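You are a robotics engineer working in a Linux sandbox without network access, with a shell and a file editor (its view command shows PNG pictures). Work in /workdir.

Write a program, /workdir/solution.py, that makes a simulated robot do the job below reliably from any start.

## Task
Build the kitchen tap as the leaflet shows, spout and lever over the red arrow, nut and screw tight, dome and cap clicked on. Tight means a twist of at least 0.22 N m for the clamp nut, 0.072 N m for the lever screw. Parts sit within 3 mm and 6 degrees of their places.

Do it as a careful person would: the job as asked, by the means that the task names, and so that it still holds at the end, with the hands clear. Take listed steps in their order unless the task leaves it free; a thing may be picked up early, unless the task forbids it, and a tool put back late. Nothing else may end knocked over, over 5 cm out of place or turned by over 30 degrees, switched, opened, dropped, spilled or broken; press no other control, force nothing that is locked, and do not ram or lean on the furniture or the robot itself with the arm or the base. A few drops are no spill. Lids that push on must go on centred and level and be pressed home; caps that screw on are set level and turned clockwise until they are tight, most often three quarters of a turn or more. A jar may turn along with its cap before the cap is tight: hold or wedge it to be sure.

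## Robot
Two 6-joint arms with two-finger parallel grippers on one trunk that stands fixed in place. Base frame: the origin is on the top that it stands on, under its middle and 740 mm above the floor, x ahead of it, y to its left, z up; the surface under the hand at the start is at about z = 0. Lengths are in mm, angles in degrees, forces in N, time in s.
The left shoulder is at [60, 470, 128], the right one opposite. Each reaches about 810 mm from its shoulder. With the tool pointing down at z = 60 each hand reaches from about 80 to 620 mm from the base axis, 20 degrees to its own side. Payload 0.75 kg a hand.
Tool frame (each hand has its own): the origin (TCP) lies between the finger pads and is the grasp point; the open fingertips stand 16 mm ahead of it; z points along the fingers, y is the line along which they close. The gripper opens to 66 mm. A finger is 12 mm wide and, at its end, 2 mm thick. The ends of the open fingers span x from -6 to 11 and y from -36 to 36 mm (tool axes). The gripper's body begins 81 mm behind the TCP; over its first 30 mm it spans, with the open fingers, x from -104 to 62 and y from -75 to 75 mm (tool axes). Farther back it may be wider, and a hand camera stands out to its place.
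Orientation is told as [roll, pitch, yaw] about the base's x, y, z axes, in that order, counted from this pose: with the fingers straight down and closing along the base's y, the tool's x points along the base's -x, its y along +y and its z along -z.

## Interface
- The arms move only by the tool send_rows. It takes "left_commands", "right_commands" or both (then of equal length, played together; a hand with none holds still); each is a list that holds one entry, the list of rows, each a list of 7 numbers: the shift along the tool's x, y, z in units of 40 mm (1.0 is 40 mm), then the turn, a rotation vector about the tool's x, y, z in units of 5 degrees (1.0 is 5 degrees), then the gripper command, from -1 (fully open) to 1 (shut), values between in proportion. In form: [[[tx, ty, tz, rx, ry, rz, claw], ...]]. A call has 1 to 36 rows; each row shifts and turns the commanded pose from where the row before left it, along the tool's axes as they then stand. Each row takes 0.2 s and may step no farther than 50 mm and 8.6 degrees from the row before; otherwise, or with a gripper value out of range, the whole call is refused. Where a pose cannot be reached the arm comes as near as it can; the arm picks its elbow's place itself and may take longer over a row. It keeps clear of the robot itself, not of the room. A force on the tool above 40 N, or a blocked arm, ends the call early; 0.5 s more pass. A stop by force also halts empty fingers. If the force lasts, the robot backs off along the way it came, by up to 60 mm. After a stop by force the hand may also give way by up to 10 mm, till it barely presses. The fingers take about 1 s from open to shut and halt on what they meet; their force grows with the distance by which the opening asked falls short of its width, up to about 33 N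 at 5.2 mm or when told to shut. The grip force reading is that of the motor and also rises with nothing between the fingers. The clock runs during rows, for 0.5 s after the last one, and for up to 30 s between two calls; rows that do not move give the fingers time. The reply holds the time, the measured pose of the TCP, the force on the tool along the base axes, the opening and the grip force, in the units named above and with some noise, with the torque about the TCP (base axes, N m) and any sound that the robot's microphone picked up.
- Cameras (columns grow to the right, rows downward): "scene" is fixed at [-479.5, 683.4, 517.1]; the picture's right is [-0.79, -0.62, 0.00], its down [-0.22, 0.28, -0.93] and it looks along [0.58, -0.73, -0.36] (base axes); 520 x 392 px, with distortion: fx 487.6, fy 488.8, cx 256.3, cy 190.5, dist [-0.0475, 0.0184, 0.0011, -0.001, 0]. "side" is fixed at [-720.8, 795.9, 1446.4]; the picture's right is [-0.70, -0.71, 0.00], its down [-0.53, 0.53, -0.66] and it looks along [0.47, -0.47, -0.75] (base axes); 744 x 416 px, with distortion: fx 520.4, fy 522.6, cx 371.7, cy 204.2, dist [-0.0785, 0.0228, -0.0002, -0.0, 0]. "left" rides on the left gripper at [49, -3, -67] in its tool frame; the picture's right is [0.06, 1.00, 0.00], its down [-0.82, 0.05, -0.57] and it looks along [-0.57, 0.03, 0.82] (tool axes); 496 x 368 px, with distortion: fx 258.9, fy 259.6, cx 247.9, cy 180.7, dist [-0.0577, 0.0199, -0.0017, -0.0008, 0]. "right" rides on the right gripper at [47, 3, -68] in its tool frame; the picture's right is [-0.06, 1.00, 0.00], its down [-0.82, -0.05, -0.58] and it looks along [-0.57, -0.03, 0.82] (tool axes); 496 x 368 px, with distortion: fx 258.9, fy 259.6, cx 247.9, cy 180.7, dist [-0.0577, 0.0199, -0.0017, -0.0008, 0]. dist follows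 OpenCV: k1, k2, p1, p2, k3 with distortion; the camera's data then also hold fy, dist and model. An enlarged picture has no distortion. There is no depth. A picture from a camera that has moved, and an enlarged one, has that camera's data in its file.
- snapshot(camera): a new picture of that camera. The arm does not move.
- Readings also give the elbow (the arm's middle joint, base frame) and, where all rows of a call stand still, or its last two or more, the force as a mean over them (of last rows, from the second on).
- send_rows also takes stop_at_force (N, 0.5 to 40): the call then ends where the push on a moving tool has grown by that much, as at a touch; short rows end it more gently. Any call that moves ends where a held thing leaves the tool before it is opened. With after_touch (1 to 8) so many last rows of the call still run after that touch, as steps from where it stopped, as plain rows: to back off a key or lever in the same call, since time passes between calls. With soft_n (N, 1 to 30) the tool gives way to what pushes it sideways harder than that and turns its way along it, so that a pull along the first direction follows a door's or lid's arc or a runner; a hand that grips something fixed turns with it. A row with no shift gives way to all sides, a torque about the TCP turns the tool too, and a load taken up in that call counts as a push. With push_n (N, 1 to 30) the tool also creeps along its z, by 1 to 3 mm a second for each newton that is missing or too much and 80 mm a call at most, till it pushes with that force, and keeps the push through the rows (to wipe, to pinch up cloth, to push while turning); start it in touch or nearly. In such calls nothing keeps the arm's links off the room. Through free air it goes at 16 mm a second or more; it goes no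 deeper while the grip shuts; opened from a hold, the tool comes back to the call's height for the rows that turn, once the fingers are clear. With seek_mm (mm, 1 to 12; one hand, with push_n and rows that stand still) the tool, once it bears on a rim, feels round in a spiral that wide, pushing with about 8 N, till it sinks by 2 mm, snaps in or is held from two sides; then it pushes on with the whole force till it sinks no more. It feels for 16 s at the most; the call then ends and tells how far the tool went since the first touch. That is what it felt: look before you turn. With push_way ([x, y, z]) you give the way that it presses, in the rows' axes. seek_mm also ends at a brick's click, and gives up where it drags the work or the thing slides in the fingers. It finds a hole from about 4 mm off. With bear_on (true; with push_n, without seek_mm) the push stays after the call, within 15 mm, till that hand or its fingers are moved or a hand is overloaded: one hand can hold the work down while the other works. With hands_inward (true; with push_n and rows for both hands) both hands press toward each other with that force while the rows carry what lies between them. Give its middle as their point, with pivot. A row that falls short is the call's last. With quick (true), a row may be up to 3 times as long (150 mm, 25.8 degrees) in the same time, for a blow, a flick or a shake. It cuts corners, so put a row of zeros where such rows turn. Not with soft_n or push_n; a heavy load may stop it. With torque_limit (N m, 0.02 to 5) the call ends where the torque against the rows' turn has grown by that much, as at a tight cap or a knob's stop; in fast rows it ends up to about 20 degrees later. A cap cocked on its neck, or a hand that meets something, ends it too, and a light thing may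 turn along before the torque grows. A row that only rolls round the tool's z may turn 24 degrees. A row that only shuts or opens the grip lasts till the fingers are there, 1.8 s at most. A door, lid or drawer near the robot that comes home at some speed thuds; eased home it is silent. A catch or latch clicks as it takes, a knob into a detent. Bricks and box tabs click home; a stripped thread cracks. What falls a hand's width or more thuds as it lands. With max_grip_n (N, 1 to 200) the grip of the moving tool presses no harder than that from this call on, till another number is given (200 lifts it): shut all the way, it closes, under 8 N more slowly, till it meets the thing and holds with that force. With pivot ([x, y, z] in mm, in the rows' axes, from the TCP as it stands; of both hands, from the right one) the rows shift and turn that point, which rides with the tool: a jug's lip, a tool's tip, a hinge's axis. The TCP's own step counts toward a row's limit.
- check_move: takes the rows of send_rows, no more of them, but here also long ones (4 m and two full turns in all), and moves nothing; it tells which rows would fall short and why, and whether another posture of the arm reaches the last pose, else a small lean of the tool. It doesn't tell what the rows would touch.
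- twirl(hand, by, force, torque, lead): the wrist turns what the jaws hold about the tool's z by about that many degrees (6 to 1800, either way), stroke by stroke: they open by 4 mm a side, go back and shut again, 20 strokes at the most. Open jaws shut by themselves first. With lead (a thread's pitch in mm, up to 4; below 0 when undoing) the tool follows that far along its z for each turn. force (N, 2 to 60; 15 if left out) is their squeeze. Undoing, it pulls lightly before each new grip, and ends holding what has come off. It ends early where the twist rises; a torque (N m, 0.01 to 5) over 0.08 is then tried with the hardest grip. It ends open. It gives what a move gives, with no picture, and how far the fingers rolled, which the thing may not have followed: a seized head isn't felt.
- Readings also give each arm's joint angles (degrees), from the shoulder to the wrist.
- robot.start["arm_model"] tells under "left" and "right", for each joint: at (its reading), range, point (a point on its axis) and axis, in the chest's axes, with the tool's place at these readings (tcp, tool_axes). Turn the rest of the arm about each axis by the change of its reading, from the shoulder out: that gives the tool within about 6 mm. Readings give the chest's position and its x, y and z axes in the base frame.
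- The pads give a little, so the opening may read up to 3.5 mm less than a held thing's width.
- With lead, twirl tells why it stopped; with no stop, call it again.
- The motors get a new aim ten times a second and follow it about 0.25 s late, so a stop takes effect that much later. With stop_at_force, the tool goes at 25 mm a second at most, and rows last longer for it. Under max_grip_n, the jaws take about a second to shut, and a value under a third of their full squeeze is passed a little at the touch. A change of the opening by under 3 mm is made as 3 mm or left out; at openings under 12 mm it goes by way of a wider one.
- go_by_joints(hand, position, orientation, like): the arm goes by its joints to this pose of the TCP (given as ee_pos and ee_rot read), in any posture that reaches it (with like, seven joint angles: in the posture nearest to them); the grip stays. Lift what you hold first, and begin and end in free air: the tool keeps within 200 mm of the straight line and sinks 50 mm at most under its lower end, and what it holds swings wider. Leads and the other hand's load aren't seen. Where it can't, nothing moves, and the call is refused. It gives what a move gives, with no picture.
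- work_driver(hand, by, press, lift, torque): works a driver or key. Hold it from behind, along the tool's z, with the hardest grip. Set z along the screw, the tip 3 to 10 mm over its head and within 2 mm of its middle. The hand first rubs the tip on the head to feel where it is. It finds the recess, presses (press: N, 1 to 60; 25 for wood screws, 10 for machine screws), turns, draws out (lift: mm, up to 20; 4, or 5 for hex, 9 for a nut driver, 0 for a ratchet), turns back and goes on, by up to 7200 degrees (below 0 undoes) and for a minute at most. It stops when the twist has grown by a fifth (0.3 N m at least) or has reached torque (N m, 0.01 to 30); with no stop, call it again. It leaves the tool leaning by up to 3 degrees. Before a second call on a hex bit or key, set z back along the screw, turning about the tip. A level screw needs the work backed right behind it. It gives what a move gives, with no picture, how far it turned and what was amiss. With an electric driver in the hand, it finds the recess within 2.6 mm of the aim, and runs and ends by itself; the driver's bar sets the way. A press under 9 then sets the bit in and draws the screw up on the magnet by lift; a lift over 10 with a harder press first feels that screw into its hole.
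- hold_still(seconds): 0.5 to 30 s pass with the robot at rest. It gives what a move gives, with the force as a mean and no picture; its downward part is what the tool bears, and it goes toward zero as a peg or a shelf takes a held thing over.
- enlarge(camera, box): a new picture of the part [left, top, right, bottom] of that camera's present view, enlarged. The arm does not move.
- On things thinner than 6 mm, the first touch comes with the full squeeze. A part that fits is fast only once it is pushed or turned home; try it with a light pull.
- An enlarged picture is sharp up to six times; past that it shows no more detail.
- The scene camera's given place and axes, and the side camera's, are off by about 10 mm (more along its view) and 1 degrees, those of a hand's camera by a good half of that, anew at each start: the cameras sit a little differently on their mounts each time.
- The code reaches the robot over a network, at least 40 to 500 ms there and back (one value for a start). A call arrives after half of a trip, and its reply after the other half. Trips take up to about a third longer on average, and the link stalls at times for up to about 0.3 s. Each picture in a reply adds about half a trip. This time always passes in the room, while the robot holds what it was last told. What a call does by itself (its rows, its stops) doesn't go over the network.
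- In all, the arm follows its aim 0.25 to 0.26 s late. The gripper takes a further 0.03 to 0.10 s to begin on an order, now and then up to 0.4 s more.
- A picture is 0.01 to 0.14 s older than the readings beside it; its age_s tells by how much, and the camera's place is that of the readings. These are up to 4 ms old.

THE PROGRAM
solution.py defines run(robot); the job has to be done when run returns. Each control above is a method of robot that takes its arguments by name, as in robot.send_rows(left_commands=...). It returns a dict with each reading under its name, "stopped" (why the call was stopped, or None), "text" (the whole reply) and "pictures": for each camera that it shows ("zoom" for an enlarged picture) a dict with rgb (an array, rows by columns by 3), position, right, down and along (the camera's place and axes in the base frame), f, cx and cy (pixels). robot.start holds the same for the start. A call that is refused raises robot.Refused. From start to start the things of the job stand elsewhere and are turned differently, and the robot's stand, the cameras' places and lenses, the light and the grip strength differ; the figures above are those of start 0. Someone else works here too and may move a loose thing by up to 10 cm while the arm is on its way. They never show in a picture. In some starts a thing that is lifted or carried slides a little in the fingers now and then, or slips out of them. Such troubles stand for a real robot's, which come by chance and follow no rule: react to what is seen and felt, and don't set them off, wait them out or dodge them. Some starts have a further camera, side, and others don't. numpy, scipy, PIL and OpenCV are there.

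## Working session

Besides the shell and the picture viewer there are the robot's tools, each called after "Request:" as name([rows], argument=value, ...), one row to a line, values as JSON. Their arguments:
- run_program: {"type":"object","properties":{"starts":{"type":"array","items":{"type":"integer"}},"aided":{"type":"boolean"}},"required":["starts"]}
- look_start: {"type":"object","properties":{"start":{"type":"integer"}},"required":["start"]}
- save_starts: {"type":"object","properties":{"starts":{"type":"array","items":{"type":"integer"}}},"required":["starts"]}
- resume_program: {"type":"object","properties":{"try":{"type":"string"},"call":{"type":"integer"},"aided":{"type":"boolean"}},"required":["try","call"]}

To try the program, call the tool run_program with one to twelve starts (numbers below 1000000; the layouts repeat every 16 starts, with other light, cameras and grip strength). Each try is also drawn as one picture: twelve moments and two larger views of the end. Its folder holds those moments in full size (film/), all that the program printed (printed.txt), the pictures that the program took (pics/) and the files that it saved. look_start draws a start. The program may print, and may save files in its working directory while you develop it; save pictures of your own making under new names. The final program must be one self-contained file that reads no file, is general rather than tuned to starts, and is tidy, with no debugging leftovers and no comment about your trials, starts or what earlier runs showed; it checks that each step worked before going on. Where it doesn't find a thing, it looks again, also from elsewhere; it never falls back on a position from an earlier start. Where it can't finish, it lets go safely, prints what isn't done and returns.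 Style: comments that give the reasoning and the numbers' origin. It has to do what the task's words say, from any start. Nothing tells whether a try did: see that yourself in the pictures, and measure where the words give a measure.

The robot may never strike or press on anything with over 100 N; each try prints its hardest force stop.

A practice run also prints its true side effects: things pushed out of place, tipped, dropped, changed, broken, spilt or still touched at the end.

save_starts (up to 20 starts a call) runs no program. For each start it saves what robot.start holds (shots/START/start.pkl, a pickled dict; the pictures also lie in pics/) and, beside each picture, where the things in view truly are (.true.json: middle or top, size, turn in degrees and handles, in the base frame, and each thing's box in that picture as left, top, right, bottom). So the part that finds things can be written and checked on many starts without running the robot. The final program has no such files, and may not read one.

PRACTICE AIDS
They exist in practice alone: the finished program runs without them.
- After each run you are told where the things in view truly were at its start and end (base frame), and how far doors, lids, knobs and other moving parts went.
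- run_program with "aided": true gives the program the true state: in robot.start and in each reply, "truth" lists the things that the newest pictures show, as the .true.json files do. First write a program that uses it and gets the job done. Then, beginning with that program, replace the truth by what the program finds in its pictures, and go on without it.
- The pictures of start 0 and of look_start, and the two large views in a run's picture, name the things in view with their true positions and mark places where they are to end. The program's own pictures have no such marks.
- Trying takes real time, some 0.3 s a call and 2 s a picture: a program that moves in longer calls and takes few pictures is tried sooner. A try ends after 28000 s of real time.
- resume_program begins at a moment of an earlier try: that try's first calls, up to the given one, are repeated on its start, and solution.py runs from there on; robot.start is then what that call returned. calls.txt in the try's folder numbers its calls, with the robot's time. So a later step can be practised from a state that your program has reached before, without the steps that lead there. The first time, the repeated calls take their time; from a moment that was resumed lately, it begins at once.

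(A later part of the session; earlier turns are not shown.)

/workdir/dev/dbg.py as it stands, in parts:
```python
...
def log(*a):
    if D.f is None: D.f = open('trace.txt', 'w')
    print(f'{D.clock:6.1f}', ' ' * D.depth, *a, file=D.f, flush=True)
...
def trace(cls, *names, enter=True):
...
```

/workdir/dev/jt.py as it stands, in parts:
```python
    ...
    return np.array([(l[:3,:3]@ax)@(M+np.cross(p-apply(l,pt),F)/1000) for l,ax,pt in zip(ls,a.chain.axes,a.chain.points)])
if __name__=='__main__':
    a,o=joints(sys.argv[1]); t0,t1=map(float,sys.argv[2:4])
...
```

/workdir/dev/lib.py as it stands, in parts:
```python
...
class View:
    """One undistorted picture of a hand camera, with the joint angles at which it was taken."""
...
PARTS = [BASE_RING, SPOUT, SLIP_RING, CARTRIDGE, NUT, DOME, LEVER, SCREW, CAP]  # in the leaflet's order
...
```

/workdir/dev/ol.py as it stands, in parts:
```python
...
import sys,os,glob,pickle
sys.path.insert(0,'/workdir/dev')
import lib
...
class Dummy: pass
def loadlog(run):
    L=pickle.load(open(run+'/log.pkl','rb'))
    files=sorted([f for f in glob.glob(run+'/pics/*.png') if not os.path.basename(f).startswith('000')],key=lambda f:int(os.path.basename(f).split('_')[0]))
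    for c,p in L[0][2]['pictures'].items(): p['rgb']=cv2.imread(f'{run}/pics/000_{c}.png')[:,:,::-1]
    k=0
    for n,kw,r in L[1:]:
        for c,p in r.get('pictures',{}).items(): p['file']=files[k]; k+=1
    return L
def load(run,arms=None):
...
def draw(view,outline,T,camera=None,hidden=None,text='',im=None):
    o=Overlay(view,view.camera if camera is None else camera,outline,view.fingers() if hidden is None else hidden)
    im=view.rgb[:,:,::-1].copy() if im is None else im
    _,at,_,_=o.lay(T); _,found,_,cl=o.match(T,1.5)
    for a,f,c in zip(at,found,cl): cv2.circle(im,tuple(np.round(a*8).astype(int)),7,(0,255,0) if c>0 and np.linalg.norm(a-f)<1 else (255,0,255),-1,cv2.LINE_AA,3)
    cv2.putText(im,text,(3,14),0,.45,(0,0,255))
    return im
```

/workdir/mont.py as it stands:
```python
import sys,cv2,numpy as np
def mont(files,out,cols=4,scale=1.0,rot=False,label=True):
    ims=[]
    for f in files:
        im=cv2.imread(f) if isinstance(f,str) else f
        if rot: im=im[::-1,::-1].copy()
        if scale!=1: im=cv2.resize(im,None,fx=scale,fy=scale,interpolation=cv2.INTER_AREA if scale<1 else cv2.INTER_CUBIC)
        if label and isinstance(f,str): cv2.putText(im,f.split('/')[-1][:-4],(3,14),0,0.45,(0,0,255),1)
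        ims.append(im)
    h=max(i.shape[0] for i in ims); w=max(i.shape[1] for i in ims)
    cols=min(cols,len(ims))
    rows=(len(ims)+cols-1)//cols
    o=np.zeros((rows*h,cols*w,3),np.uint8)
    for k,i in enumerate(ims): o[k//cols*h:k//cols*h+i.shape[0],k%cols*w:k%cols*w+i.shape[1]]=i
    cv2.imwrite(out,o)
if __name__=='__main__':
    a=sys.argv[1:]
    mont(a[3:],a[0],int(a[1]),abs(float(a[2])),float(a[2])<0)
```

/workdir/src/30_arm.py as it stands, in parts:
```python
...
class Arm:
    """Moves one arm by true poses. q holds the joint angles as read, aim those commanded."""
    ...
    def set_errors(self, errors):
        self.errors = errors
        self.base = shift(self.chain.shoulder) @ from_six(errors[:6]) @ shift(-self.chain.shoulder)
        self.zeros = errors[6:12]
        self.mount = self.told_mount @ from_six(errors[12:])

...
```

Request:
run_program(starts=[28,16,19], aided=true)

```text
start 28: the program ran to its end; ended at 112 s after 57 calls; force stops 0; side effects: none; picture: runs/014_start28/film.png
truly, at the start (base frame, mm): base ring middle [155.0, 192.0, 5.0], turned 0.0 degrees; tap spout middle [340.0, 263.0, 43.0], turned -90.0 degrees; slip ring middle [215.0, 270.0, 15.0], turned -90.0 degrees; tap cartridge middle [426.0, 117.0, 33.0], turned 22.0 degrees; tap lever middle [397.0, -16.0, 7.0], turned 29.0 degrees; clamp nut middle [366.0, -356.0, 7.0], turned -152.0 degrees; dome cover middle [217.0, -118.0, 12.0], turned 3.0 degrees; lever screw middle [195.0, -7.0, 3.0], turned 70.0 degrees; lever cap middle [345.0, -255.0, 5.0], turned -147.0 degrees; cross screwdriver middle [409.0, -235.0, 106.0], turned 92.0 degrees; leaflet middle [597.0, 130.0, 133.0], turned -83.0 degrees
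truly, at the end (base frame, mm): base ring middle [84.0, 230.0, 5.0], turned 0.0 degrees; tap spout middle [340.0, 263.0, 43.0], turned -90.0 degrees; slip ring middle [215.0, 270.0, 15.0], turned -90.0 degrees; tap cartridge middle [426.0, 117.0, 33.0], turned 22.0 degrees; tap lever middle [397.0, -16.0, 7.0], turned 29.0 degrees; clamp nut middle [366.0, -356.0, 7.0], turned -152.0 degrees; dome cover middle [217.0, -118.0, 12.0], turned 3.0 degrees; lever screw middle [195.0, -7.0, 3.0], turned 70.0 degrees; lever cap middle [345.0, -255.0, 5.0], turned -147.0 degrees; cross screwdriver middle [409.0, -235.0, 106.0], turned 92.0 degrees; leaflet middle [597.0, 130.0, 133.0], turned -83.0 degrees
CRASH ouble(f"the {part.name} is not where it was")
<run_path>.Trouble: the base ring is not where it was

start 16: the program ran to its end; ended at 734 s after 428 calls; force stops 0; side effects: none; picture: runs/014_start16/film.png
truly, at the start (base frame, mm): base ring middle [141.0, 1.0, 5.0], turned -170.0 degrees; tap spout middle [290.0, 313.0, 43.0], turned -90.0 degrees; slip ring middle [165.0, 322.0, 15.0], turned -89.0 degrees; tap cartridge middle [228.0, -172.0, 33.0], turned -131.0 degrees; tap lever middle [315.0, -24.0, 7.0], turned -67.0 degrees; clamp nut middle [339.0, 98.0, 7.0], turned 77.0 degrees; dome cover middle [39.0, -275.0, 12.0], turned 120.0 degrees; lever screw middle [152.0, 98.0, 4.0], turned -6.0 degrees; lever cap middle [241.0, -255.0, 5.0], turned 145.0 degrees; cross screwdriver middle [359.0, -185.0, 106.0], turned 92.0 degrees; leaflet middle [508.0, 69.0, 133.0], turned -84.0 degrees
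truly, at the end (base frame, mm): base ring middle [230.0, 59.0, 55.0], turned 120.0 degrees; tap spout middle [230.0, 144.0, 101.0], turned -90.0 degrees; slip ring middle [230.0, 60.0, 109.0], turned -75.0 degrees; tap cartridge middle [230.0, 58.0, 124.0], turned -89.0 degrees; tap lever middle [230.0, 93.0, 151.0], turned -89.0 degrees; clamp nut middle [230.0, 60.0, 122.0], turned 46.0 degrees; dome cover middle [230.0, 60.0, 124.0], turned 135.0 degrees; lever screw middle [152.0, 98.0, 4.0], turned -6.0 degrees; lever cap middle [241.0, -255.0, 5.0], turned 145.0 degrees; cross screwdriver middle [359.0, -185.0, 106.0], turned 92.0 degrees; leaflet middle [508.0, 69.0, 133.0], turned -84.0 degrees

start 19: the program ran to its end; ended at 217 s after 144 calls; force stops 0; side effects: none; picture: runs/014_start19/film.png
truly, at the start (base frame, mm): base ring middle [215.0, -122.0, 5.0], turned -74.0 degrees; tap spout middle [373.0, 119.0, 28.0], turned 158.0 degrees; slip ring middle [215.0, 270.0, 15.0], turned -90.0 degrees; tap cartridge middle [496.0, -186.0, 33.0], turned -130.0 degrees; tap lever middle [361.0, -100.0, 7.0], turned -176.0 degrees; clamp nut middle [261.0, -264.0, 7.0], turned -49.0 degrees; dome cover middle [159.0, -267.0, 12.0], turned 29.0 degrees; lever screw middle [459.0, -76.0, 3.0], turned -22.0 degrees; lever cap middle [173.0, -32.0, 5.0], turned -104.0 degrees; cross screwdriver middle [409.0, -235.0, 106.0], turned 92.0 degrees; leaflet middle [606.0, 102.0, 133.0], turned -91.0 degrees
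truly, at the end (base frame, mm): base ring middle [280.0, 10.0, 55.0], turned 180.0 degrees; tap spout middle [369.0, 124.0, 28.0], turned 158.0 degrees; slip ring middle [215.0, 270.0, 15.0], turned -90.0 degrees; tap cartridge middle [496.0, -186.0, 33.0], turned -130.0 degrees; tap lever middle [361.0, -100.0, 7.0], turned -176.0 degrees; clamp nut middle [261.0, -264.0, 7.0], turned -49.0 degrees; dome cover middle [159.0, -267.0, 12.0], turned 29.0 degrees; lever screw middle [459.0, -76.0, 3.0], turned -22.0 degrees; lever cap middle [173.0, -32.0, 5.0], turned -104.0 degrees; leaflet middle [606.0, 102.0, 133.0], turned -91.0 degrees; cross screwdriver middle [409.0, -235.0, 106.0], turned 92.0 degrees
CRASH ouble(f"the {part.name} is not in the fingers")
<run_path>.Trouble: the spout is not in the fingers
```

```bash
cd /workdir && awk '/===== base/{f=1} f' runs/014_start16/trace.txt | grep -v '^ *[0-9.]* *\. \[' | grep -v 'peek\|let_go\|sink(\|press(\|take(\|  fit v' | cut -c1-330 | sed 's/  */ /g'
```

```text
 104.5 ===== base ring ([141.0, 1.0, 5.0], 10.0, 0, [0.0, 10.0])
 119.0 settle True 2 [ 0.4 0. -2.3] [ 0.1 0. -0.1]
 122.2 sink -> -0.13
 123.9 grip (0,) w 54.8 F [-0.5 -0.3 4. ] tip [141.6 1.5 -0.1]
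 125.7 hold change [-0.2 -0.3 0. 0.4 -0.6 2. ] held [-0.1 -0.3 0. 3. -0. 16.7] w 54.8 true ([142.0, 4.0, 43.0], 10.0, 0, [37.0, 48.0])
 132.9 hold change [ 0. 0.2 0. 0.1 -0.2 -1. ] held [-0. -0.1 0. 2.9 -0.1 17.7] w 54.8 true ([229.0, 61.0, 157.0], -60.0, 2, [151.0, 163.0])
 141.9 settle True 8 [ 0. -0.1 0.3] [-0.3 -0.1 -0.1]
 141.9 sink -> -1.26
 146.0 sink -> 0.03
 158.5 sink -> 0.31
 165.1 sink -> 6.27
 165.1 hold change [ 0.9 2. 0. -0.5 0.2 -0.4] held [-0.3 2.1 0. 3.4 -0.1 18.1] w 54.8 true ([230.0, 59.0, 55.0], -60.0, 0, [50.0, 60.0])
 167.3 grip (66.0,) w 65.0 F [-3.9 1.6 15. ] tip [228.2 58.1 49.2]
 172.2 RESULT base ring [ 0.3 -0.5 49.6] h-148.1 l0.4 ([230.0, 59.0, 55.0], -60.0, 0, [50.0, 60.0]) 
 172.2 ===== spout ([290.0, 313.0, 43.0], 90.0, 0, [0.0, 86.0])
 181.1 settle True 3 [-0.5 0. -1.7] [-0.1 0.1 0. ]
 183.3 sink -> 0.41
 185.1 grip (0,) w 49.9 F [ 1. -0.2 3.3] tip [291.2 228.7 39.5]
 186.6 hold change [-0. -0.8 0.9 0.5 -1. 1.3] held [ 0.5 0.1 0. 4.2 -0.3 56.9] w 49.9 true ([287.0, 314.0, 76.0], 90.0, 0, [33.0, 120.0])
 191.1 hold change [-0.6 -0.2 -1.2 0.1 -0. -0.3] held [ 0.6 0.8 0. 4.3 -0.4 57.2] w 49.9 true ([231.0, 147.0, 202.0], 88.0, 3, [153.0, 250.0])
 198.0 settle True 6 [-0.3 0. -1.6] [ 0.2 -0.1 -0.1]
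 199.3 sink -> 0.29
 204.0 sink -> -0.42
 214.5 sink -> -0.55
 218.2 sink -> 6.85
 220.8 pressed [232.1 58.5 57.5] [ 3. -6.6 17. ] [228.2 58.9 114.7] h0.2 l179.1
 220.8 hold change [ 1.5 -0.6 0.3 0.7 1.6 0. ] held [ 1.2 -0.7 -0. 2.7 -1.1 57.2] w 49.9 true ([230.0, 143.0, 102.0], 90.0, 0, [59.0, 145.0])
 223.0 grip (64,) w 62.1 F [ 1.1 -8. 6.8] tip [229.2 56.8 95.6]
 228.4 RESULT spout [ 1.6 -0.5 57.7] h-0.5 l0.3 ([230.0, 144.0, 101.0], 90.0, 2, [54.0, 147.0]) 
 228.4 ===== slip ring ([165.0, 322.0, 15.0], 91.0, 0, [12.0, 17.0])
 236.2 settle True 2 [ 0. 0.2 -2.9] [ 0.2 0.1 -0.2]
 238.5 sink -> -0.42
 240.2 grip (0,) w 49.0 F [-0.3 0. 4.4] tip [166.3 320.9 13. ]
 242.2 hold change [0. 0.5 0. 0. 0.4 0.1] held [-0.1 -0.7 -0. 3.9 -0.2 16.8] w 49.0 true ([164.0, 323.0, 48.0], 91.0, 1, [45.0, 51.0])
 248.0 hold change [ 0.1 0. 0. -0.1 -0.5 -0.9] held [ 0. -0.8 0. 3.8 0.2 17.7] w 49.0 true ([232.0, 61.0, 168.0], 104.0, 3, [164.0, 172.0])
 257.8 settle True 9 [0.4 0.1 0.5] [-0.2 -0.1 0.1]
 257.8 sink -> -1.51
 261.1 sink -> 3.55
 264.9 sink -> -0.73
 267.7 sink -> 6.87
 269.9 grip (64,) w 64.1 F [ 0.8 -1.9 2.9] tip [231. 59. 106.1]
 273.9 RESULT slip ring [ 1.4 -0.4 106.5] h14.1 l2.3 ([230.0, 60.0, 109.0], 105.0, 2, [106.0, 113.0]) 
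 273.9 ===== cartridge ([228.0, -172.0, 33.0], 49.0, 0, [0.0, 66.0])
 273.9 bring(cartridge) #194
 287.2 settle True 4 [ 0.8 -0.5 -1.5] [ 0. -0.2 -0.1]
 290.5 sink -> -0.72
 292.1 grip (0,) w 22.6 F [ 0.1 -0.6 1.8] tip [ 231.8 -170.9 34.6]
 293.8 hold change [ 0. -0.1 0.4 -0.1 -1. 1.3] held [-0.3 0.2 0. 4.4 0. 51.3] w 22.6 true ([228.0, -174.0, 70.0], 49.0, 0, [37.0, 103.0])
 293.8 set_down(right,[120. -60. 0.] h90.0 l0.0) #207
 298.5 hold change [-0.2 -0.3 0. 0.3 0.1 -0.6] held [-0.2 -0.2 -0. 4.1 0.2 51.9] w 22.6 true ([120.0, -59.0, 93.0], 90.0, 2, [59.0, 127.0])
 304.3 settle True 4 [ 0.8 -0.3 -0.1] [-0.2 -0.1 -0.5]
 307.1 sink -> -0.13
 309.1 grip (38,) w 37.7 F [0.2 2.6 0.5] tip [120.9 -59.2 34.9]
 324.9 settle True 2 [ 0.6 -0.5 -2.4] [ 0.1 -0.2 -0.1]
 329.2 sink -> -1.51
 330.9 grip (0,) w 22.6 F [ 0. -2.2 3.4] tip [120.5 -61.1 33.8]
 332.9 hold change [ 0.2 -0.2 0.1 0.5 0.1 1.1] held [-0.1 0.2 -0. 3.7 0.1 50.7] w 22.6 true ([120.0, -60.0, 72.0], 91.0, 1, [39.0, 105.0])
 337.9 hold change [ 0. 0.1 -0.1 -0. 0.1 -1. ] held [ 0. 0.2 0. 3.8 0.1 51.7] w 22.6 true ([229.0, 60.0, 179.0], 91.0, 1, [146.0, 213.0])
 343.9 settle True 5 [ 0.1 0.3 -1.1] [ 0.1 -0.1 -0. ]
 343.9 sink -> 0.11
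 349.8 sink -> 0.50
 351.8 sink -> 18.78
 351.8 sink -> 31.78
 362.1 pressed [231.2 59.9 89.5] [ 12. -25.9 19.7] [235. 59. 141.2] h-179.7 l179.1
 362.1 hold change [-1.4 0.3 -0.5 -0.1 -1. 1. ] held [ 0.3 -1.2 -0. 2.7 0. 50.7] w 22.6 true ([230.0, 59.0, 124.0], 92.0, 0, [91.0, 157.0])
 364.3 grip (38,) w 38.0 F [ 6.4 -11.6 25.8] tip [230.9 66.7 125.7]
 368.6 RESULT cartridge [-0.6 -1.7 91.5] h-1.8 l1.9 ([230.0, 59.0, 125.0], 91.0, 2, [91.0, 159.0]) 
 368.6 ===== clamp nut ([339.0, 98.0, 7.0], -103.0, 0, [0.0, 14.0])
 378.9 settle True 3 [ 0. -0.5 -1.3] [ 0.1 -0.3 -0.4]
 382.0 sink -> -0.40
 383.7 grip (0,) w 48.1 F [-0.2 1. 3.2] tip [337. 98.6 2.9]
 385.5 hold change [ 0.2 0.2 0. -0.4 -0. 0.1] held [ 0.1 0. 0. 0.5 0.3 18.8] w 48.1 true ([337.0, 99.0, 46.0], -103.0, 1, [38.0, 53.0])
 390.2 hold change [ 0.1 -0.1 -0. 0.5 -0.1 -0.6] held [ 0.2 -0.1 -0. 0.6 -0.2 19.4] w 48.1 true ([230.0, 62.0, 186.0], -134.0, 1, [179.0, 194.0])
 394.9 settle True 4 [ 0.3 -0.3 0.5] [-0.2 -0.1 0.3]
 403.8 sink -> -0.97
 406.8 sink -> -0.37
 406.8 sink -> -0.37
 406.8 sink -> 12.63
 406.8 hold change [-0. 0.1 -0. -0.4 0.3 0.1] held [ 0.1 -0.1 -0. 0.3 0.2 19.3] w 48.1 true ([230.0, 60.0, 126.0], -135.0, 0, [119.0, 133.0])
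 470.7 >> twirl fingers rolled: 266.0 | strokes: 5
 470.7 twirled [231.6 58.2 142.3] h-40.2 l178.5 65.8 [ 68.12 18.06 81.95 -1.54 80.3 -146.25] [ 1.27 -2.83 2.49]
 470.7 ([230.0, 60.0, 125.0], -39.0, 0, [118.0, 132.0])
 561.5 >> twirl fingers rolled: 822.0 | strokes: 7 | stopped: the twist at the wrist rose to the torque asked for
 561.5 twirled [231.2 59.1 129. ] h-15.3 l178.1 65.8 [ 68.28 18.53 83.84 -1.92 78.19 -121.05] [-1.56 4.04 -1.64]
 561.5 ([230.0, 60.0, 122.0], -134.0, 0, [115.0, 129.0])
 562.8 resynced [231.1 59.1 129. ] h-15.2 l178.1 [ 3.1 -8.5 1. ]
 564.4 grip (61,) w 60.6 F [ 3. -7.7 0.5] tip [235. 58.5 113.3]
 568.6 RESULT clamp nut [ -0. -1. 114.6] h121.2 l0.3 ([230.0, 60.0, 122.0], -134.0, 0, [115.0, 129.0]) 
 568.6 ===== dome ([39.0, -275.0, 12.0], -60.0, 0, [0.0, 25.0])
 568.6 bring(dome) #303
 581.9 settle True 3 [ 0.4 0.2 -2.3] [-0.1 0. 0.1]
 586.5 sink -> -0.56
 588.1 grip (0,) w 53.1 F [-0. -0.3 4.9] tip [ 40.6 -275.7 6.1]
 590.0 hold change [ 0.5 -0.4 -0. 0.2 0.4 -1.6] held [ 0. -0.6 -0. 3.4 0.2 23.3] w 53.1 true ([41.0, -278.0, 45.0], -60.0, 1, [32.0, 58.0])
 590.0 set_down(right,[120. -60. 0.] h30.0 l0.0) #316
 595.3 hold change [ 0. -0. -0. 0.3 0.3 -0.7] held [ 0. -0.6 -0. 3. 0.1 24. ] w 53.1 true ([119.0, -59.0, 69.0], 30.0, 2, [55.0, 82.0])
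 599.9 settle True 3 [-1.3 -0.4 -1.3] [-0.1 -0. 0.1]
 602.9 sink -> 0.42
 604.4 grip (66.0,) w 66.1 F [0.6 1.6 2.1] tip [121.1 -60.4 6.8]
 622.2 settle True 3 [ 0.1 0.6 -2.4] [ 0.2 0.1 -0.1]
 626.6 sink -> -0.41
 628.4 grip (0,) w 52.8 F [-0.5 4.9 1.4] tip [120.4 -58.7 2. ]
 630.1 hold change [-0.4 0.1 -0. -0.2 -0.4 3.1] held [ 0.1 -0.1 -0. 3.5 0.1 18.8] w 52.8 true ([119.0, -54.0, 41.0], 30.0, 1, [28.0, 54.0])
 637.7 hold change [-0.1 -0. 0. 0.2 -0.1 -0.4] held [ 0.3 -0.1 0. 3.3 0.1 19.2] w 52.8 true ([230.0, 62.0, 183.0], -45.0, 0, [171.0, 196.0])
 652.2 settle False 14 [-0.4 0.7 -0.2] [ 0.1 0. -0.1]
 660.1 sink -> 0.21
 665.9 sink -> -0.68
 667.0 sink -> -4.29
 671.8 sink -> 5.69
 673.2 >> send_rows heard: snap
 677.6 pressed [231.8 58.7 110.6] [ 4.4 -10.7 28. ] [232.3 55.8 129.8] h105.0 l179.0
 677.6 hold change [ 0.3 0.7 0. -0.5 0. 0.2] held [ 0.3 0.6 0. 3.7 -0.1 19. ] w 52.8 true ([230.0, 60.0, 124.0], -45.0, 0, [112.0, 136.0])
 679.9 grip (66.0,) w 65.8 F [ 0.9 -1.4 5. ] tip [228.6 66.8 92.5]
 685.1 RESULT dome [ 0.9 -0.2 111.5] h-132.4 l0.1 ([230.0, 60.0, 124.0], -45.0, 0, [112.0, 136.0]) 
 685.1 ===== lever ([315.0, -24.0, 7.0], 113.0, 6, [-7.0, 22.0])
 696.5 settle True 6 [ 0.6 -0.1 7.4] [-0.6 -0.4 0. ]
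 698.5 sink -> -2.98
 700.1 grip (0,) w 36.5 F [-0.7 2.4 2.1] tip [328.8 -55.9 4.9]
 701.9 hold change [ 1. -0.6 -0. -0.2 0.9 0.1] held [ 0.6 0.7 -0. 3.4 -0.4 18.2] w 36.5 true ([313.0, -21.0, 37.0], 113.0, 5, [24.0, 50.0])
 707.8 hold change [-0.9 0.3 -2.2 0.5 -0.3 -1.8] held [-0. -0. -0. 3.7 0.1 20.1] w 36.5 true ([231.0, 95.0, 178.0], 90.0, 0, [169.0, 188.0])
 715.6 settle True 7 [0.1 0.3 1.5] [0. 0. 0.4]
 715.6 sink -> -2.54
 719.8 sink -> -0.65
 721.6 sink -> 0.24
 724.5 sink -> 9.17
 726.9 pressed [231.6 58.9 143. ] [ 1.2 -5.4 18.4] [233.5 55.8 163.1] h122.2 l179.7
 726.9 hold change [ 0. -1. -0.7 0.2 0.1 0.8] held [-0.5 0.8 -0. 3.8 0.1 19.2] w 36.5 true ([229.0, 93.0, 153.0], 92.0, 0, [144.0, 162.0])
 729.4 grip (51,) w 50.5 F [ 0.6 -1.8 4.3] tip [230.8 60.2 139.8]
 733.6 RESULT lever [ -1.4 -0.6 142.8] h-0.6 l4.7 ([230.0, 93.0, 151.0], 91.0, 4, [138.0, 164.0]) 
 733.6 cpu 22
```

```bash
cd /workdir && cat > dev/t.sh <<'EOF'
#!/bin/bash
# t.sh RUN t0 t1 [brief]
awk -v a=$2 -v b=$3 '$1+0>=a && $1+0<=b' runs/$1/trace.txt | { if [ -n "$4" ]; then grep -v '^ *[0-9.]* *\. \['; else cat; fi; } | sed 's/  */ /g; s/\[ /[/g; s/ \]/]/g' | cut -c1-${W:-200}
EOF
chmod +x dev/t.sh; dev/t.sh 014_start16 343 362; dev/t.sh 014_start16 402 407;  dev/t.sh 014_start16 660 678; dev/t.sh 014_start16 715 727; dev/t.sh 014_start16 685 699
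cat > dev/pv.py <<'EOF'
"""pv.py RUN out cols scale idx...: pictures by view index, with their fits drawn"""
from ol import *
def views(run):
    S=pickle.load(open(run+'/state.pkl','rb')); L=pickle.load(open(run+'/log.pkl','rb'))
    for c,p in L[0][2]['pictures'].items(): p['rgb']=cv2.imread(f'{run}/pics/000_{c}.png')[:,:,::-1]
    rb=Dummy(); rb.start=L[0][2]; arms={s:Arm(rb,s) for s in('left','right')}
    for s,a in arms.items(): a.set_errors(S['errors'][s])
    files=sorted([f for f in glob.glob(run+'/pics/*.png') if not os.path.basename(f).startswith('000')],key=lambda f:int(os.path.basename(f).split('_')[0])); out=[]
    for d,f in zip(S['views'],files):
        v=View.__new__(View); v.__dict__.update(d); v.rgb=np.ascontiguousarray(cv2.imread(f)[:,:,::-1]); v.arm=arms.get(d['side']); v.size=np.array(v.rgb.shape[1::-1]); v.index=len(out); v.file=f; out.append(v)
    S['arms']=arms; S['robot']=rb
    return S,out
BYNAME={p.name:p for p in PARTS}
if __name__=='__main__':
    S,vs=views('runs/'+sys.argv[1]); ims=[]
    for i in sys.argv[5:]:
        v=vs[int(i.rstrip('r'))]; im=v.rgb[:,:,::-1].copy()
        for n,T,s,c in ([] if i.endswith('r') else getattr(v,'fits',[])[-3:]):
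            if n in BYNAME: draw(v,BYNAME[n].outline,T,im=im)
        cv2.putText(im,f'{v.index} t{v.clock:.0f}',(3,14),0,.5,(0,0,255)); ims.append(im)
    mont(ims,sys.argv[2],int(sys.argv[3]),float(sys.argv[4]))
EOF
sed -i "s#^sys.path.insert(0,'/workdir/dev')#sys.path.insert(0,'/workdir/dev'); sys.path.insert(0,'/workdir')#" dev/ol.py
grep 'peek\|fit v' runs/014_start16/trace.txt | awk '{printf "%s:%s%s ", $1,$2,$3}'
```

```text
 343.9 . [-0.1 0.2 -0.9] [0.2 0. -0.] got [-0.2 -0. -1.8] at [231.3 58.9 128.1] F [0. 0. 2.] M [-0.08 -0.02 0.04] w 22.6
 343.9 settle True 5 [0.1 0.3 -1.1] [0.1 -0.1 -0.]
 343.9 peek 55
 343.9 sink([234.9 59.1 179.7] h179.8 l179.8,[3.8 0.1 51.7],4,6.60) #238
 343.9 sink -> 0.11
 343.9 sink([234.9 59.1 170.7] h179.8 l179.8,[3.8 0.1 51.7],2,6.60) #238
 345.1 . [0. 0.1 -2.] [0. -0. -0.] got [-0.4 1.1 -1.2] at [230.9 60. 126.9] F [0. -1. 3.] M [0.16 0.09 0.02] w 22.6
 346.1 . [0.1 -0.3 -2.] [-0. -0.1 -0.] got [0.1 -0.3 -1.9] at [231. 59.7 125.] F [0. -2. 2.] M [0.16 0.04 0.01] w 22.6
 347.0 . [0.1 -0.1 -2.] [-0. -0.1 -0.] got [0.3 -0.2 -1.8] at [231.3 59.5 123.2] F [0. -0. 2.] M [0.17 0.07 0.01] w 22.6
 347.9 . [0. -0. -2.] [-0. -0.1 -0.] got [-0. 0.2 -2.1] at [231.3 59.7 121.1] F [0. -1. 2.] M [0.17 0.09 -0.01] w 22.6
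 348.9 . [0. -0.1 -2.] [-0. -0.1 -0.] got [-0.1 -0.3 -1.1] at [231.2 59.4 120.] F [1. -2. 4.] M [0.21 0.11 0.] w 22.6
 349.8 . [0. 0. -1.3] [-0. -0.1 -0.] got [0.5 -0.4 -0.5] at [231.6 59. 119.5] F [0. -2. 4.] M [0.12 0.19 0.01] w 22.6
 349.8 sink -> 0.50
 349.8 sink([234.9 59.1 145.7] h179.8 l179.8,[3.8 0.1 51.7],5,8.60) #244
 350.8 . [-0. 0. -5.] [-0. 0. 0.] got [-0. 0.1 -4.4] at [231.6 59.2 115.1] F [0. -3. 8.] M [0.17 0.16 -0.05] w 22.6
 351.8 . [-0. 0. -5.] [-0. 0.1 0.] got [0.3 -0.3 -2.3] at [231.9 58.9 112.8] F [0. 0. 9.] M [0.28 0.08 0.] w 22.6
 351.8 sink -> 18.78
 351.8 sink([234.9 59.1 132.7] h179.8 l179.8,[3.8 0.1 51.7],2,8.60) #246
 351.8 sink -> 31.78
 351.8 peek 56
 351.8 press([3.8 0.1 51.7],19.60) #247
 402.8 . [0. 0.1 -4.] [-0. -0. -0.] got [-0.2 0.5 -3.2] at [231. 59.3 131.] F [2. -2. 2.] M [0.18 0.08 0.04] w 48.1
 403.8 . [0.1 0. -3.3] [-0.1 -0. -0.] got [-0. -0.3 -4.] at [231. 59. 127.] F [0. -1. 2.] M [0.11 0.05 -0.03] w 48.1
 403.8 sink -> -0.97
 403.8 sink([231.8 58.8 138.4] h119.9 l179.8,[0.6 -0.2 19.4],2,3.50) #289
 404.7 . [0.1 0.1 -2.] [-0.1 -0. -0.] got [-0. -0.4 -1.9] at [231. 58.5 125.1] F [-0. -2. 2.] M [0.12 0.09 0.01] w 48.1
 405.9 . [0.1 0.3 -2.] [-0. -0. -0.] got [-0.1 0.9 -2.3] at [230.9 59.4 122.8] F [0. -2. 3.] M [0.13 0.08 -0.01] w 48.1
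 406.8 . [0.2 0. -2.] [-0.1 -0.1 -0.] got [0.1 -0. -4.2] at [231. 59.4 118.6] F [2. -3. 6.] M [0.23 0. 0.03] w 48.1
 406.8 sink -> -0.37
 406.8 sink([231.8 58.8 138.4] h119.9 l179.8,[0.6 -0.2 19.4],5,5.50) #292
 406.8 sink -> -0.37
 406.8 sink([231.8 58.8 125.4] h119.9 l179.8,[0.6 -0.2 19.4],2,5.50) #292
 406.8 sink -> 12.63
 406.8 peek 64
 406.8 fit v65 clamp nut Fit([231.4 59.3 118.7] h-150.1 l0.1 s0.73 n78)
 406.8 hold change [-0. 0.1 -0. -0.4 0.3 0.1] held [0.1 -0.1 -0. 0.3 0.2 19.3] w 48.1 true ([230.0, 60.0, 126.0], -135.0, 0, [119.0, 133.0])
 660.1 . [0.1 0.4 -4.] [0.1 0. 0.1] got [-0.1 1.2 -4.6] at [230.8 59.4 132.2] F [0. -2. 3.] M [0.14 0.09 -0.03] w 52.8
 660.1 sink -> 0.21
 660.1 sink([232. 56. 142.2] h104.9 l179.7,[3.3 0.1 19.2],2,6.40) #364
 661.2 . [0.2 0. -2.] [0. 0. -0.] got [0.3 -0. -1.7] at [231.1 59.4 130.5] F [1. -1. 2.] M [0.12 0.12 0.03] w 52.8
 662.1 . [0. 0. -2.] [0.1 0. -0.1] got [0.1 -0.1 -1.9] at [231.2 59.3 128.6] F [-0. -0. 2.] M [0.13 0.12 0.] w 52.8
 663.1 . [0. 0. -2.] [0. 0. -0.1] got [-0.1 -0.3 -3.5] at [231.2 59. 125.1] F [-1. 1. 1.] M [-0.04 -0.04 0.03] w 52.8
 664.0 . [0. 0. -2.] [-0. -0. 0.1] got [-0. 0.3 -0.8] at [231.2 59.3 124.3] F [0. -1. 2.] M [0.15 0.1 0.] w 52.8
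 665.0 . [0. 0. -1.6] [-0.1 -0. 0.1] got [0.1 -0.3 -0.4] at [231.3 59. 123.9] F [0. -2. 2.] M [0.16 0.11 -0.01] w 52.8
 665.9 . [0. 0. -1.2] [-0. -0. 0.1] got [-0.1 0.2 -1.6] at [231.1 59.2 122.3] F [1. -1. 3.] M [0.18 0.1 0.] w 52.8
 665.9 sink -> -0.68
 665.9 sink([232. 56. 138.2] h104.9 l179.7,[3.3 0.1 19.2],5,8.40) #370
 667.0 . [0. 0. -3.6] [-0.1 -0. 0.1] got [0.1 0.3 -7.6] at [231.3 59.6 114.7] F [-0. 1. 0.] M [-0.03 -0.02 0.03] w 52.8
 667.0 sink -> -4.29
 667.0 sink([232. 56. 125.2] h104.9 l179.7,[3.3 0.1 19.2],2,8.40) #371
 667.9 . [0. -0.1 -2.] [-0. 0. -0.] got [0.1 0.3 0.] at [231.4 59.9 114.7] F [0. 1. 2.] M [0.08 0.05 0.01] w 52.8
 668.9 . [0. -0.2 -2.] [-0. 0. -0.] got [0.2 -0.6 -0.2] at [231.6 59.3 114.5] F [1. -2. 2.] M [0.17 0.12 0.] w 52.8
 669.9 . [-0. 0. -2.] [0. 0. -0.] got [-0.2 0.1 -2.1] at [231.4 59.3 112.4] F [2. -2. 3.] M [0.14 0.11 -0.03] w 52.8
 670.8 . [0. 0. -2.] [0. 0. -0.] got [0.3 -0.2 -0.6] at [231.7 59.1 111.8] F [1. -2. 8.] M [0.19 0.12 -0.03] w 52.8
 671.8 . [-0.1 0. -2.] [0.1 0. -0.] got [0.2 -0.5 -0.1] at [231.9 58.6 111.7] F [1. -2. 10.] M [0.25 0.15 -0.01] w 52.8
 671.8 sink -> 5.69
 671.8 peek 76
 671.8 press([3.3 0.1 19.2],27.40) #377
 673.2 >> send_rows heard: snap
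 677.6 pressed [231.8 58.7 110.6] [4.4 -10.7 28.] [232.3 55.8 129.8] h105.0 l179.0
 677.6 peek 77
 677.6 fit v78 dome Fit([231.5 59.1 110.7] h-45.0 l0.3 s0.83 n83)
 677.6 hold change [0.3 0.7 0. -0.5 0. 0.2] held [0.3 0.6 0. 3.7 -0.1 19.] w 52.8 true ([230.0, 60.0, 124.0], -45.0, 0, [112.0, 136.0])
 677.6 let_go(left,55) #384
 715.6 . [0.4 -0.3 0.] [-0.1 0. -0.1] got [0.5 -0.9 -0.7] at [231.2 59. 158.5] F [-1. 0. 1.] M [0.12 0.06 -0.02] w 36.5
 715.6 settle True 7 [0.1 0.3 1.5] [0. 0. 0.4]
 715.6 peek 83
 715.6 sink([233.3 56.1 181.1] h122.0 l180.0,[3.7 0.1 20.1],4,6.00) #411
 715.6 sink -> -2.54
 715.6 sink([233.3 56.1 172.1] h122.0 l180.0,[3.7 0.1 20.1],2,6.00) #411
 716.9 . [0. 0. -2.] [0. 0. 0.1] got [0.4 -0.8 0.2] at [231.7 58.2 158.6] F [-1. 2. 1.] M [0.1 0. -0.02] w 36.5
 717.9 . [-0.1 0.5 -2.] [0.1 0. 0.1] got [0.4 -0.6 -0.7] at [232. 57.5 157.9] F [1. -1. 3.] M [0.18 0.09 -0.03] w 36.5
 718.8 . [-0.2 0.6 -2.] [0.1 0. 0.1] got [-0.3 1.1 -2.8] at [231.7 58.6 155.1] F [1. -1. 6.] M [0.24 0.05 -0.01] w 36.5
 719.8 . [-0.1 0.2 -2.] [0. 0. 0.] got [-0.4 0.2 -3.8] at [231.4 58.8 151.4] F [1. -2. 2.] M [0.16 0.07 -0.02] w 36.5
 719.8 sink -> -0.65
 719.8 sink([233.3 56.1 167.1] h122.0 l180.0,[3.7 0.1 20.1],5,8.00) #415
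 720.7 . [0. 0.1 -4.7] [0. -0. 0.] got [0.3 0.4 -3.8] at [231.7 59.2 147.5] F [0. -2. 3.] M [0.15 0.05 -0.03] w 36.5
 721.6 . [-0.1 0. -0.8] [0.1 -0. 0.] got [0. -0.2 -0.3] at [231.7 59. 147.2] F [0. -0. 3.] M [0.2 0.06 -0.02] w 36.5
 721.6 sink -> 0.24
 721.6 sink([233.3 56.1 154.1] h122.0 l180.0,[3.7 0.1 20.1],2,8.00) #417
 722.6 . [-0.1 0.1 -2.] [0.1 0. 0.] got [-0.2 0.1 -3.2] at [231.5 59. 144.1] F [-1. 4. -1.] M [-0.17 -0.08 0.] w 36.5
 723.6 . [0. 0. -2.] [-0.1 -0.1 -0.1] got [-0. 0. -0.3] at [231.5 59. 143.8] F [-1. 0. 2.] M [0.12 0.05 -0.02] w 36.5
 724.5 . [0. 0. -2.] [-0.1 -0.1 -0.1] got [-0. -0.1 -0.6] at [231.5 58.9 143.2] F [-1. 0. 8.] M [0.12 0.07 -0.04] w 36.5
 724.5 sink -> 9.17
 724.5 peek 84
 724.5 press([3.7 0.1 20.1],19.00) #421
 726.9 pressed [231.6 58.9 143.] [1.2 -5.4 18.4] [233.5 55.8 163.1] h122.2 l179.7
 726.9 peek 85
 726.9 fit v86 lever Fit([231.5 59. 143.9] h89.4 l0.7 s0.85 n64)
 726.9 hold change [0. -1. -0.7 0.2 0.1 0.8] held [-0.5 0.8 -0. 3.8 0.1 19.2] w 36.5 true ([229.0, 93.0, 153.0], 92.0, 0, [144.0, 162.0])
 726.9 let_go(left,55) #425
 685.1 fit v79 dome Fit([231.5 60.2 111.5] h-42.5 l0.1 s0.90 n113)
 685.1 RESULT dome [0.9 -0.2 111.5] h-132.4 l0.1 ([230.0, 60.0, 124.0], -45.0, 0, [112.0, 136.0]) 
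 685.1 ===== lever ([315.0, -24.0, 7.0], 113.0, 6, [-7.0, 22.0])
 685.1 take(left,lever,[-3.2 -1.8 20.8] h30.0 l180.0) #388
 689.0 fit v80 lever Fit([328.9 -55.7 2.9] h113.1 l6.0 s0.77 n60)
 691.5 . [-1.4 0.6 -41.8] [1.7 0.7 -0.1] got [-0.8 1.9 -42.] at [329.7 -54. 36.2] F [2. -2. 2.] M [0.14 0.1 0.01] w 51.0
 692.7 . [-0.8 -1. -8.2] [0.3 0.1 -0.2] got [-1.7 0.9 -13.3] at [328. -53.1 23.] F [-6. 12. -0.] M [-0.16 -0.09 0.] w 51.0
 693.6 . [0.4 -1.2 0.] [-0.3 -0.2 -0.] got [0.5 -0.9 -0.9] at [328.5 -54.1 22.1] F [-6. 13. -1.] M [-0.16 -0.09 0.] w 51.0
 694.6 . [0.1 -0.6 0.] [-0.3 -0.2 -0.] got [0.1 0.2 -0.9] at [328.6 -53.8 21.2] F [-3. 6. -0.] M [0.19 0.07 -0.01] w 51.0
 695.5 . [0. -0.8 0.] [-0.3 -0.2 -0.] got [-1. -0.9 -1.8] at [327.6 -54.7 19.4] F [-3. 6. 1.] M [0.16 0.12 0.] w 51.0
 696.5 . [0.6 -0.3 0.] [-0.3 -0.2 0.] got [0.5 -0.4 -1.9] at [328.1 -55.1 17.5] F [-1. 3. 2.] M [0.15 0.06 0.] w 51.0
 696.5 settle True 6 [0.6 -0.1 7.4] [-0.6 -0.4 0.]
 696.5 sink([330.9 -55.9 24.4] h143.2 l174.0,[3.7 0. 15.8],6,6.50) #396
 697.6 . [0.2 0. -6.] [-0.2 -0.1 0.] got [0.7 -1.6 -5.8] at [328.8 -56.8 11.6] F [1. -2. 2.] M [0.18 0.09 0.01] w 51.0
 698.5 . [0. 0.6 -3.6] [-0. -0. 0.] got [-0.6 1.3 -6.3] at [328.1 -55.5 5.3] F [1. -2. 2.] M [0.18 0.07 0.04] w 51.0
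 698.5 sink -> -2.98
115.2:fitv27 125.7:fitv28 132.9:fitv29 141.9:peek30 165.1:peek31 165.1:fitv32 172.2:fitv33 176.2:fitv34 186.6:fitv35 191.1:fitv36 198.0:peek37 218.2:peek38 220.8:peek39 220.8:fitv40 228.4:fitv41 232.3:fitv42 242.2:fitv43 248.0:fitv44 257.8:peek45 267.7:peek46 267.7:fitv47 273.9:fitv48 281.7:fitv49 293.8:fitv50 298.5:fitv51 320.8:fitv52 332.9:fitv53 337.9:fitv54 343.9:peek55 351.8:peek56 362.1:peek57 362.1:fitv58 368.6:fitv59 373.1:fitv60 385.5:fitv61 390.2:fitv62 394.9:peek63 406.8:peek64 406.8:fitv65 470.7:peek66 561.5:peek67 568.6:fitv68 577.8:fitv69 590.0:fitv70 595.3:fitv71 617.8:fitv72 630.1:fitv73 637.7:fitv74 652.2:peek75 671.8:peek76 677.6:peek77 677.6:fitv78 685.1:fitv79 689.0:fitv80 701.9:fitv81 707.8:fitv82 715.6:peek83 724.5:peek84 726.9:peek85 726.9:fitv86 733.6:fitv87 
```

```bash
cd /workdir && python3 dev/pv.py 014_start16 v/a.png 4 0.75 57 64 66 67 76 77 79r 85 86 87 80 68
```

```text
(no output)
```

View /workdir/v/a.png

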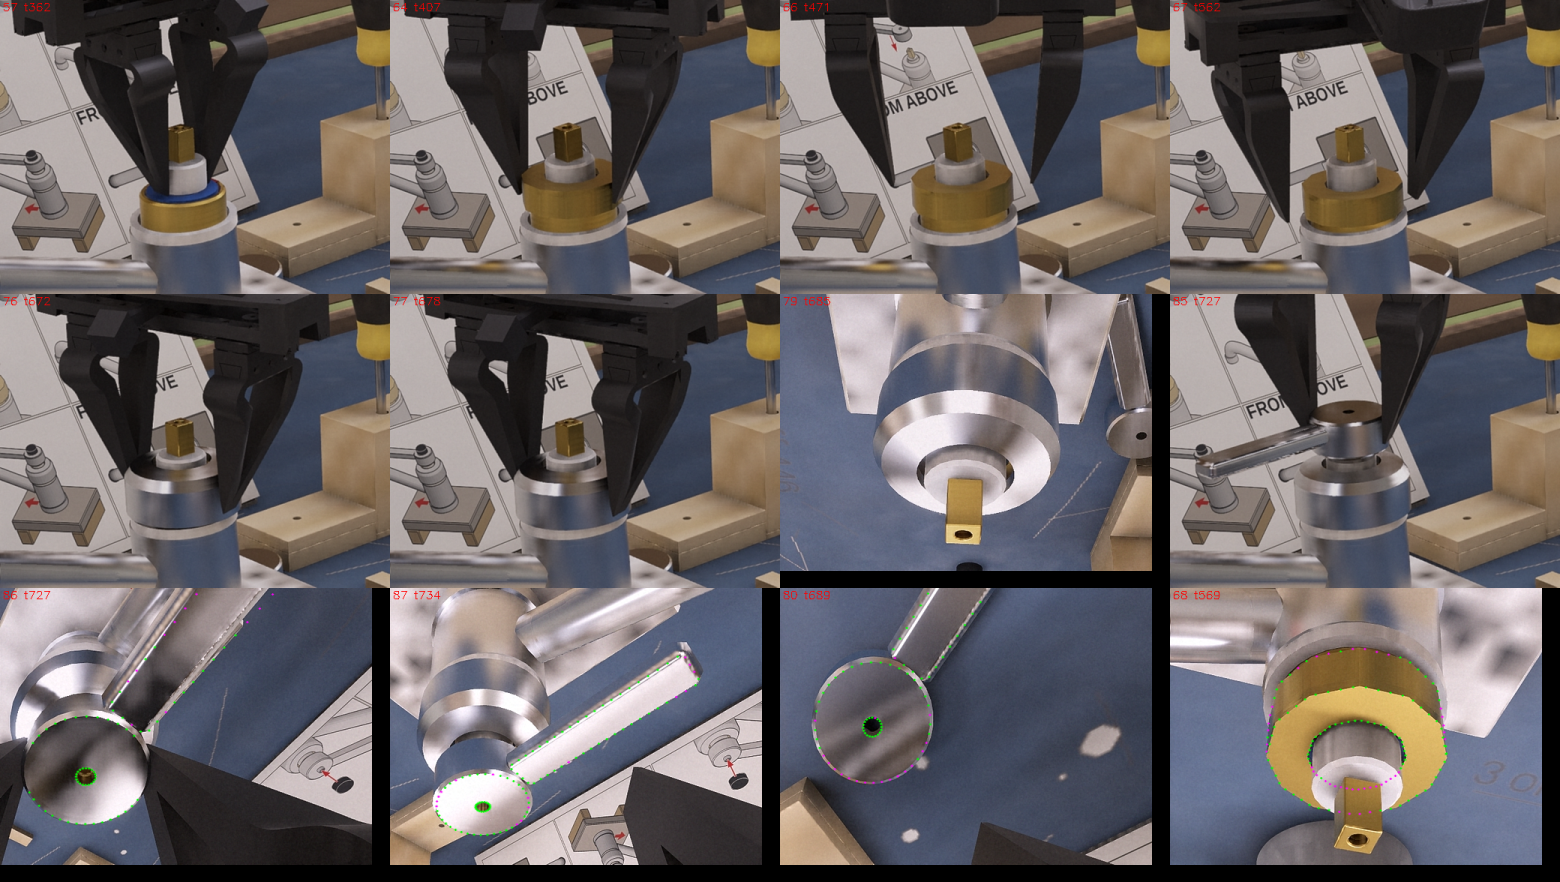

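```bash
cd /workdir
dev/t.sh 014_start19 190 220 | grep -v File; python3 - <<'EOF'
import pickle
L=pickle.load(open('runs/014_start16/log.pkl','rb'))
for n,k,r in L:
    if n=='twirl': print({a:b for a,b in r.items() if not a.startswith(('right','chest','truth','pic'))})
print([ (r['clock'],r['heard']) for n,k,r in L if 'heard' in r])
EOF
python3 dev/pv.py 014_start19 v/b.png 2 1 34 34r; python3 mont.py v/a.png 2 1 v/b.png $(ls runs/014_start19/film/* | tail -3 | head -1); ls runs/014_start19/film/
```

```text
 190.2 . [0. -0.1 -5.] [0. -0. -0.1] got [-0. -0.3 -5.3] at [281.5 9.7 57.9] F [1. -2. 3.] M [0.17 0.02 -0.02] w 52.8
 191.0 . [0. 0. -3.2] [0.1 -0. -0.1] got [0. -0.1 -3.3] at [281.5 9.5 54.6] F [3. -1. 3.] M [0.21 0.09 -0.02] w 52.8
 191.0 sink -> -0.44
 191.0 sink([282.3 6.6 61.] h119.8 l179.7,[3. 0.8 19.],2,8.00) #126
 191.9 . [0. 0. -2.] [0.1 -0. -0.1] got [-0. 0.6 -4.] at [281.5 10.1 50.6] F [-1. 2. 0.] M [-0.08 -0.1 0.03] w 52.8
 192.8 . [0. -0.2 -2.] [-0.1 -0.1 -0.] got [-0.1 0.1 -1.] at [281.4 10.3 49.6] F [0. 2. 0.] M [0.08 0.08 0.03] w 52.8
 193.6 . [0. -0.3 -2.] [-0.1 -0.1 -0.] got [0.2 -0.6 -1.9] at [281.6 9.7 47.7] F [2. -3. 13.] M [0.33 0.26 0.] w 52.8
 193.6 sink -> 5.68
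 193.6 peek 36
 193.6 fit v37 base ring Fit([281.4 9.8 48.5] h-0.1 l1.5 s0.35 n48)
 193.6 let_go(left,55) #131
 196.3 grip (66.0,) w 66.1 F [0.2 -0.6 0.9] tip [280.7 10. 50.9]
 201.6 fit v38 base ring Fit([281.1 10.4 48.8] h-0.2 l1.2 s0.56 n85)
 201.6 RESULT base ring [0.8 0.2 48.8] h-90.1 l1.2 ([280.0, 10.0, 55.0], 0.0, 0, [50.0, 60.0]) 
 201.6 ===== spout ([373.0, 119.0, 28.0], -22.0, 14, [-39.0, 95.0])
 201.6 take(left,spout,[0. 3.7 57.3] h-90.0 l180.0) #135
 205.6 fit v39 spout Fit([289.8 152.5 4.9] h-21.7 l14.0 s0.93 n114)
 208.1 . [2. -0.6 -43.7] [1.8 1.3 0.7] got [4.6 -3.8 -38.5] at [301.1 145.5 73.1] F [1. -2. 2.] M [0.09 0.18 -0.01] w 66.1
 209.4 . [-1.7 2.5 -12.9] [0.9 0.6 -0.2] got [-2.4 2.8 -13.3] at [298.7 148.3 59.8] F [1. 0. 2.] M [0.07 0.12 0.01] w 66.1
 210.2 . [0.2 0.2 -1.6] [0.2 0.1 -0.1] got [-0.1 0.4 -2.1] at [298.7 148.7 57.7] F [-2. 0. 2.] M [-0.01 0.03 0.01] w 66.1
 210.2 settle True 3 [0.3 -0.1 -2.] [0. -0.1 -0.2]
 210.2 sink([303.9 150.6 61.1] h-111.8 l166.0,[3.7 0. 15.8],6,6.90) #140
 211.3 . [0.1 0. -6.] [0. -0. -0.1] got [0.3 -0.5 -5.4] at [299. 148.2 52.3] F [1. -2. 3.] M [0.11 0.12 -0.02] w 66.1
 212.3 . [0. 0.1 -6.] [0. -0. -0.1] got [0.5 -0.4 -5.2] at [299.4 147.8 47.1] F [1. -0. 2.] M [0.12 0.13 -0.01] w 66.1
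 213.2 . [-0.1 0.3 -1.7] [0. -0. -0.1] got [-0.5 0.8 -2.9] at [298.9 148.5 44.3] F [1. -2. 2.] M [0.1 0.11 0.] w 66.1
 213.2 sink -> -1.45
 215.0 grip (0,) w 49.8 F [-0.4 -0.1 3.3] tip [298.7 148.8 42.9]
 217.3 >> send_rows stopped in row 5 (left hand): the held thing left the tool; the commanded pose is now the measured one
 217.3 !! take the spout is not in the fingers
 217.3 Traceback (most recent call last):
 217.3 cpu 13
{'stopped': None, 'clock': 470.7, 'left_ee_pos': [230.5, 59.9, 143.0], 'left_ee_rot': [-1.4, 0.6, 145.4], 'left_force': [1.6, -2.6, 1.6], 'left_mean force': [1.27, -2.83, 2.49], 'left_moment': [0.14, 0.03, 0.01], 'left_width': 65.8, 'left_grasp_force': 0.1, 'left_joint angles': [68.1, 18.1, 0.0, 81.9, -1.5, 80.2, -146.3], 'left_elbow': [115.9, 331.1, 395.0], 'fingers rolled': 266.0, 'strokes': 5}
{'stopped': 'the twist at the wrist rose to the torque asked for', 'clock': 561.5, 'left_ee_pos': [230.1, 60.9, 129.7], 'left_ee_rot': [-1.4, 1.3, 170.3], 'left_force': [-0.3, 3.0, -2.1], 'left_mean force': [-1.56, 4.04, -1.64], 'left_moment': [-0.18, -0.1, -0.03], 'left_width': 65.8, 'left_grasp_force': 0.2, 'left_joint angles': [68.3, 18.5, 0.0, 83.8, -2.0, 78.2, -121.0], 'left_elbow': [116.1, 329.0, 394.0], 'fingers rolled': 822.0, 'strokes': 7}
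[(673.2, 'snap')]
00_0s.png
01_18s.png
02_30s.png
03_54s.png
04_71s.png
05_92s.png
06_105s.png
07_127s.png
08_145s.png
09_174s.png
10_194s.png
11_217s.png
```

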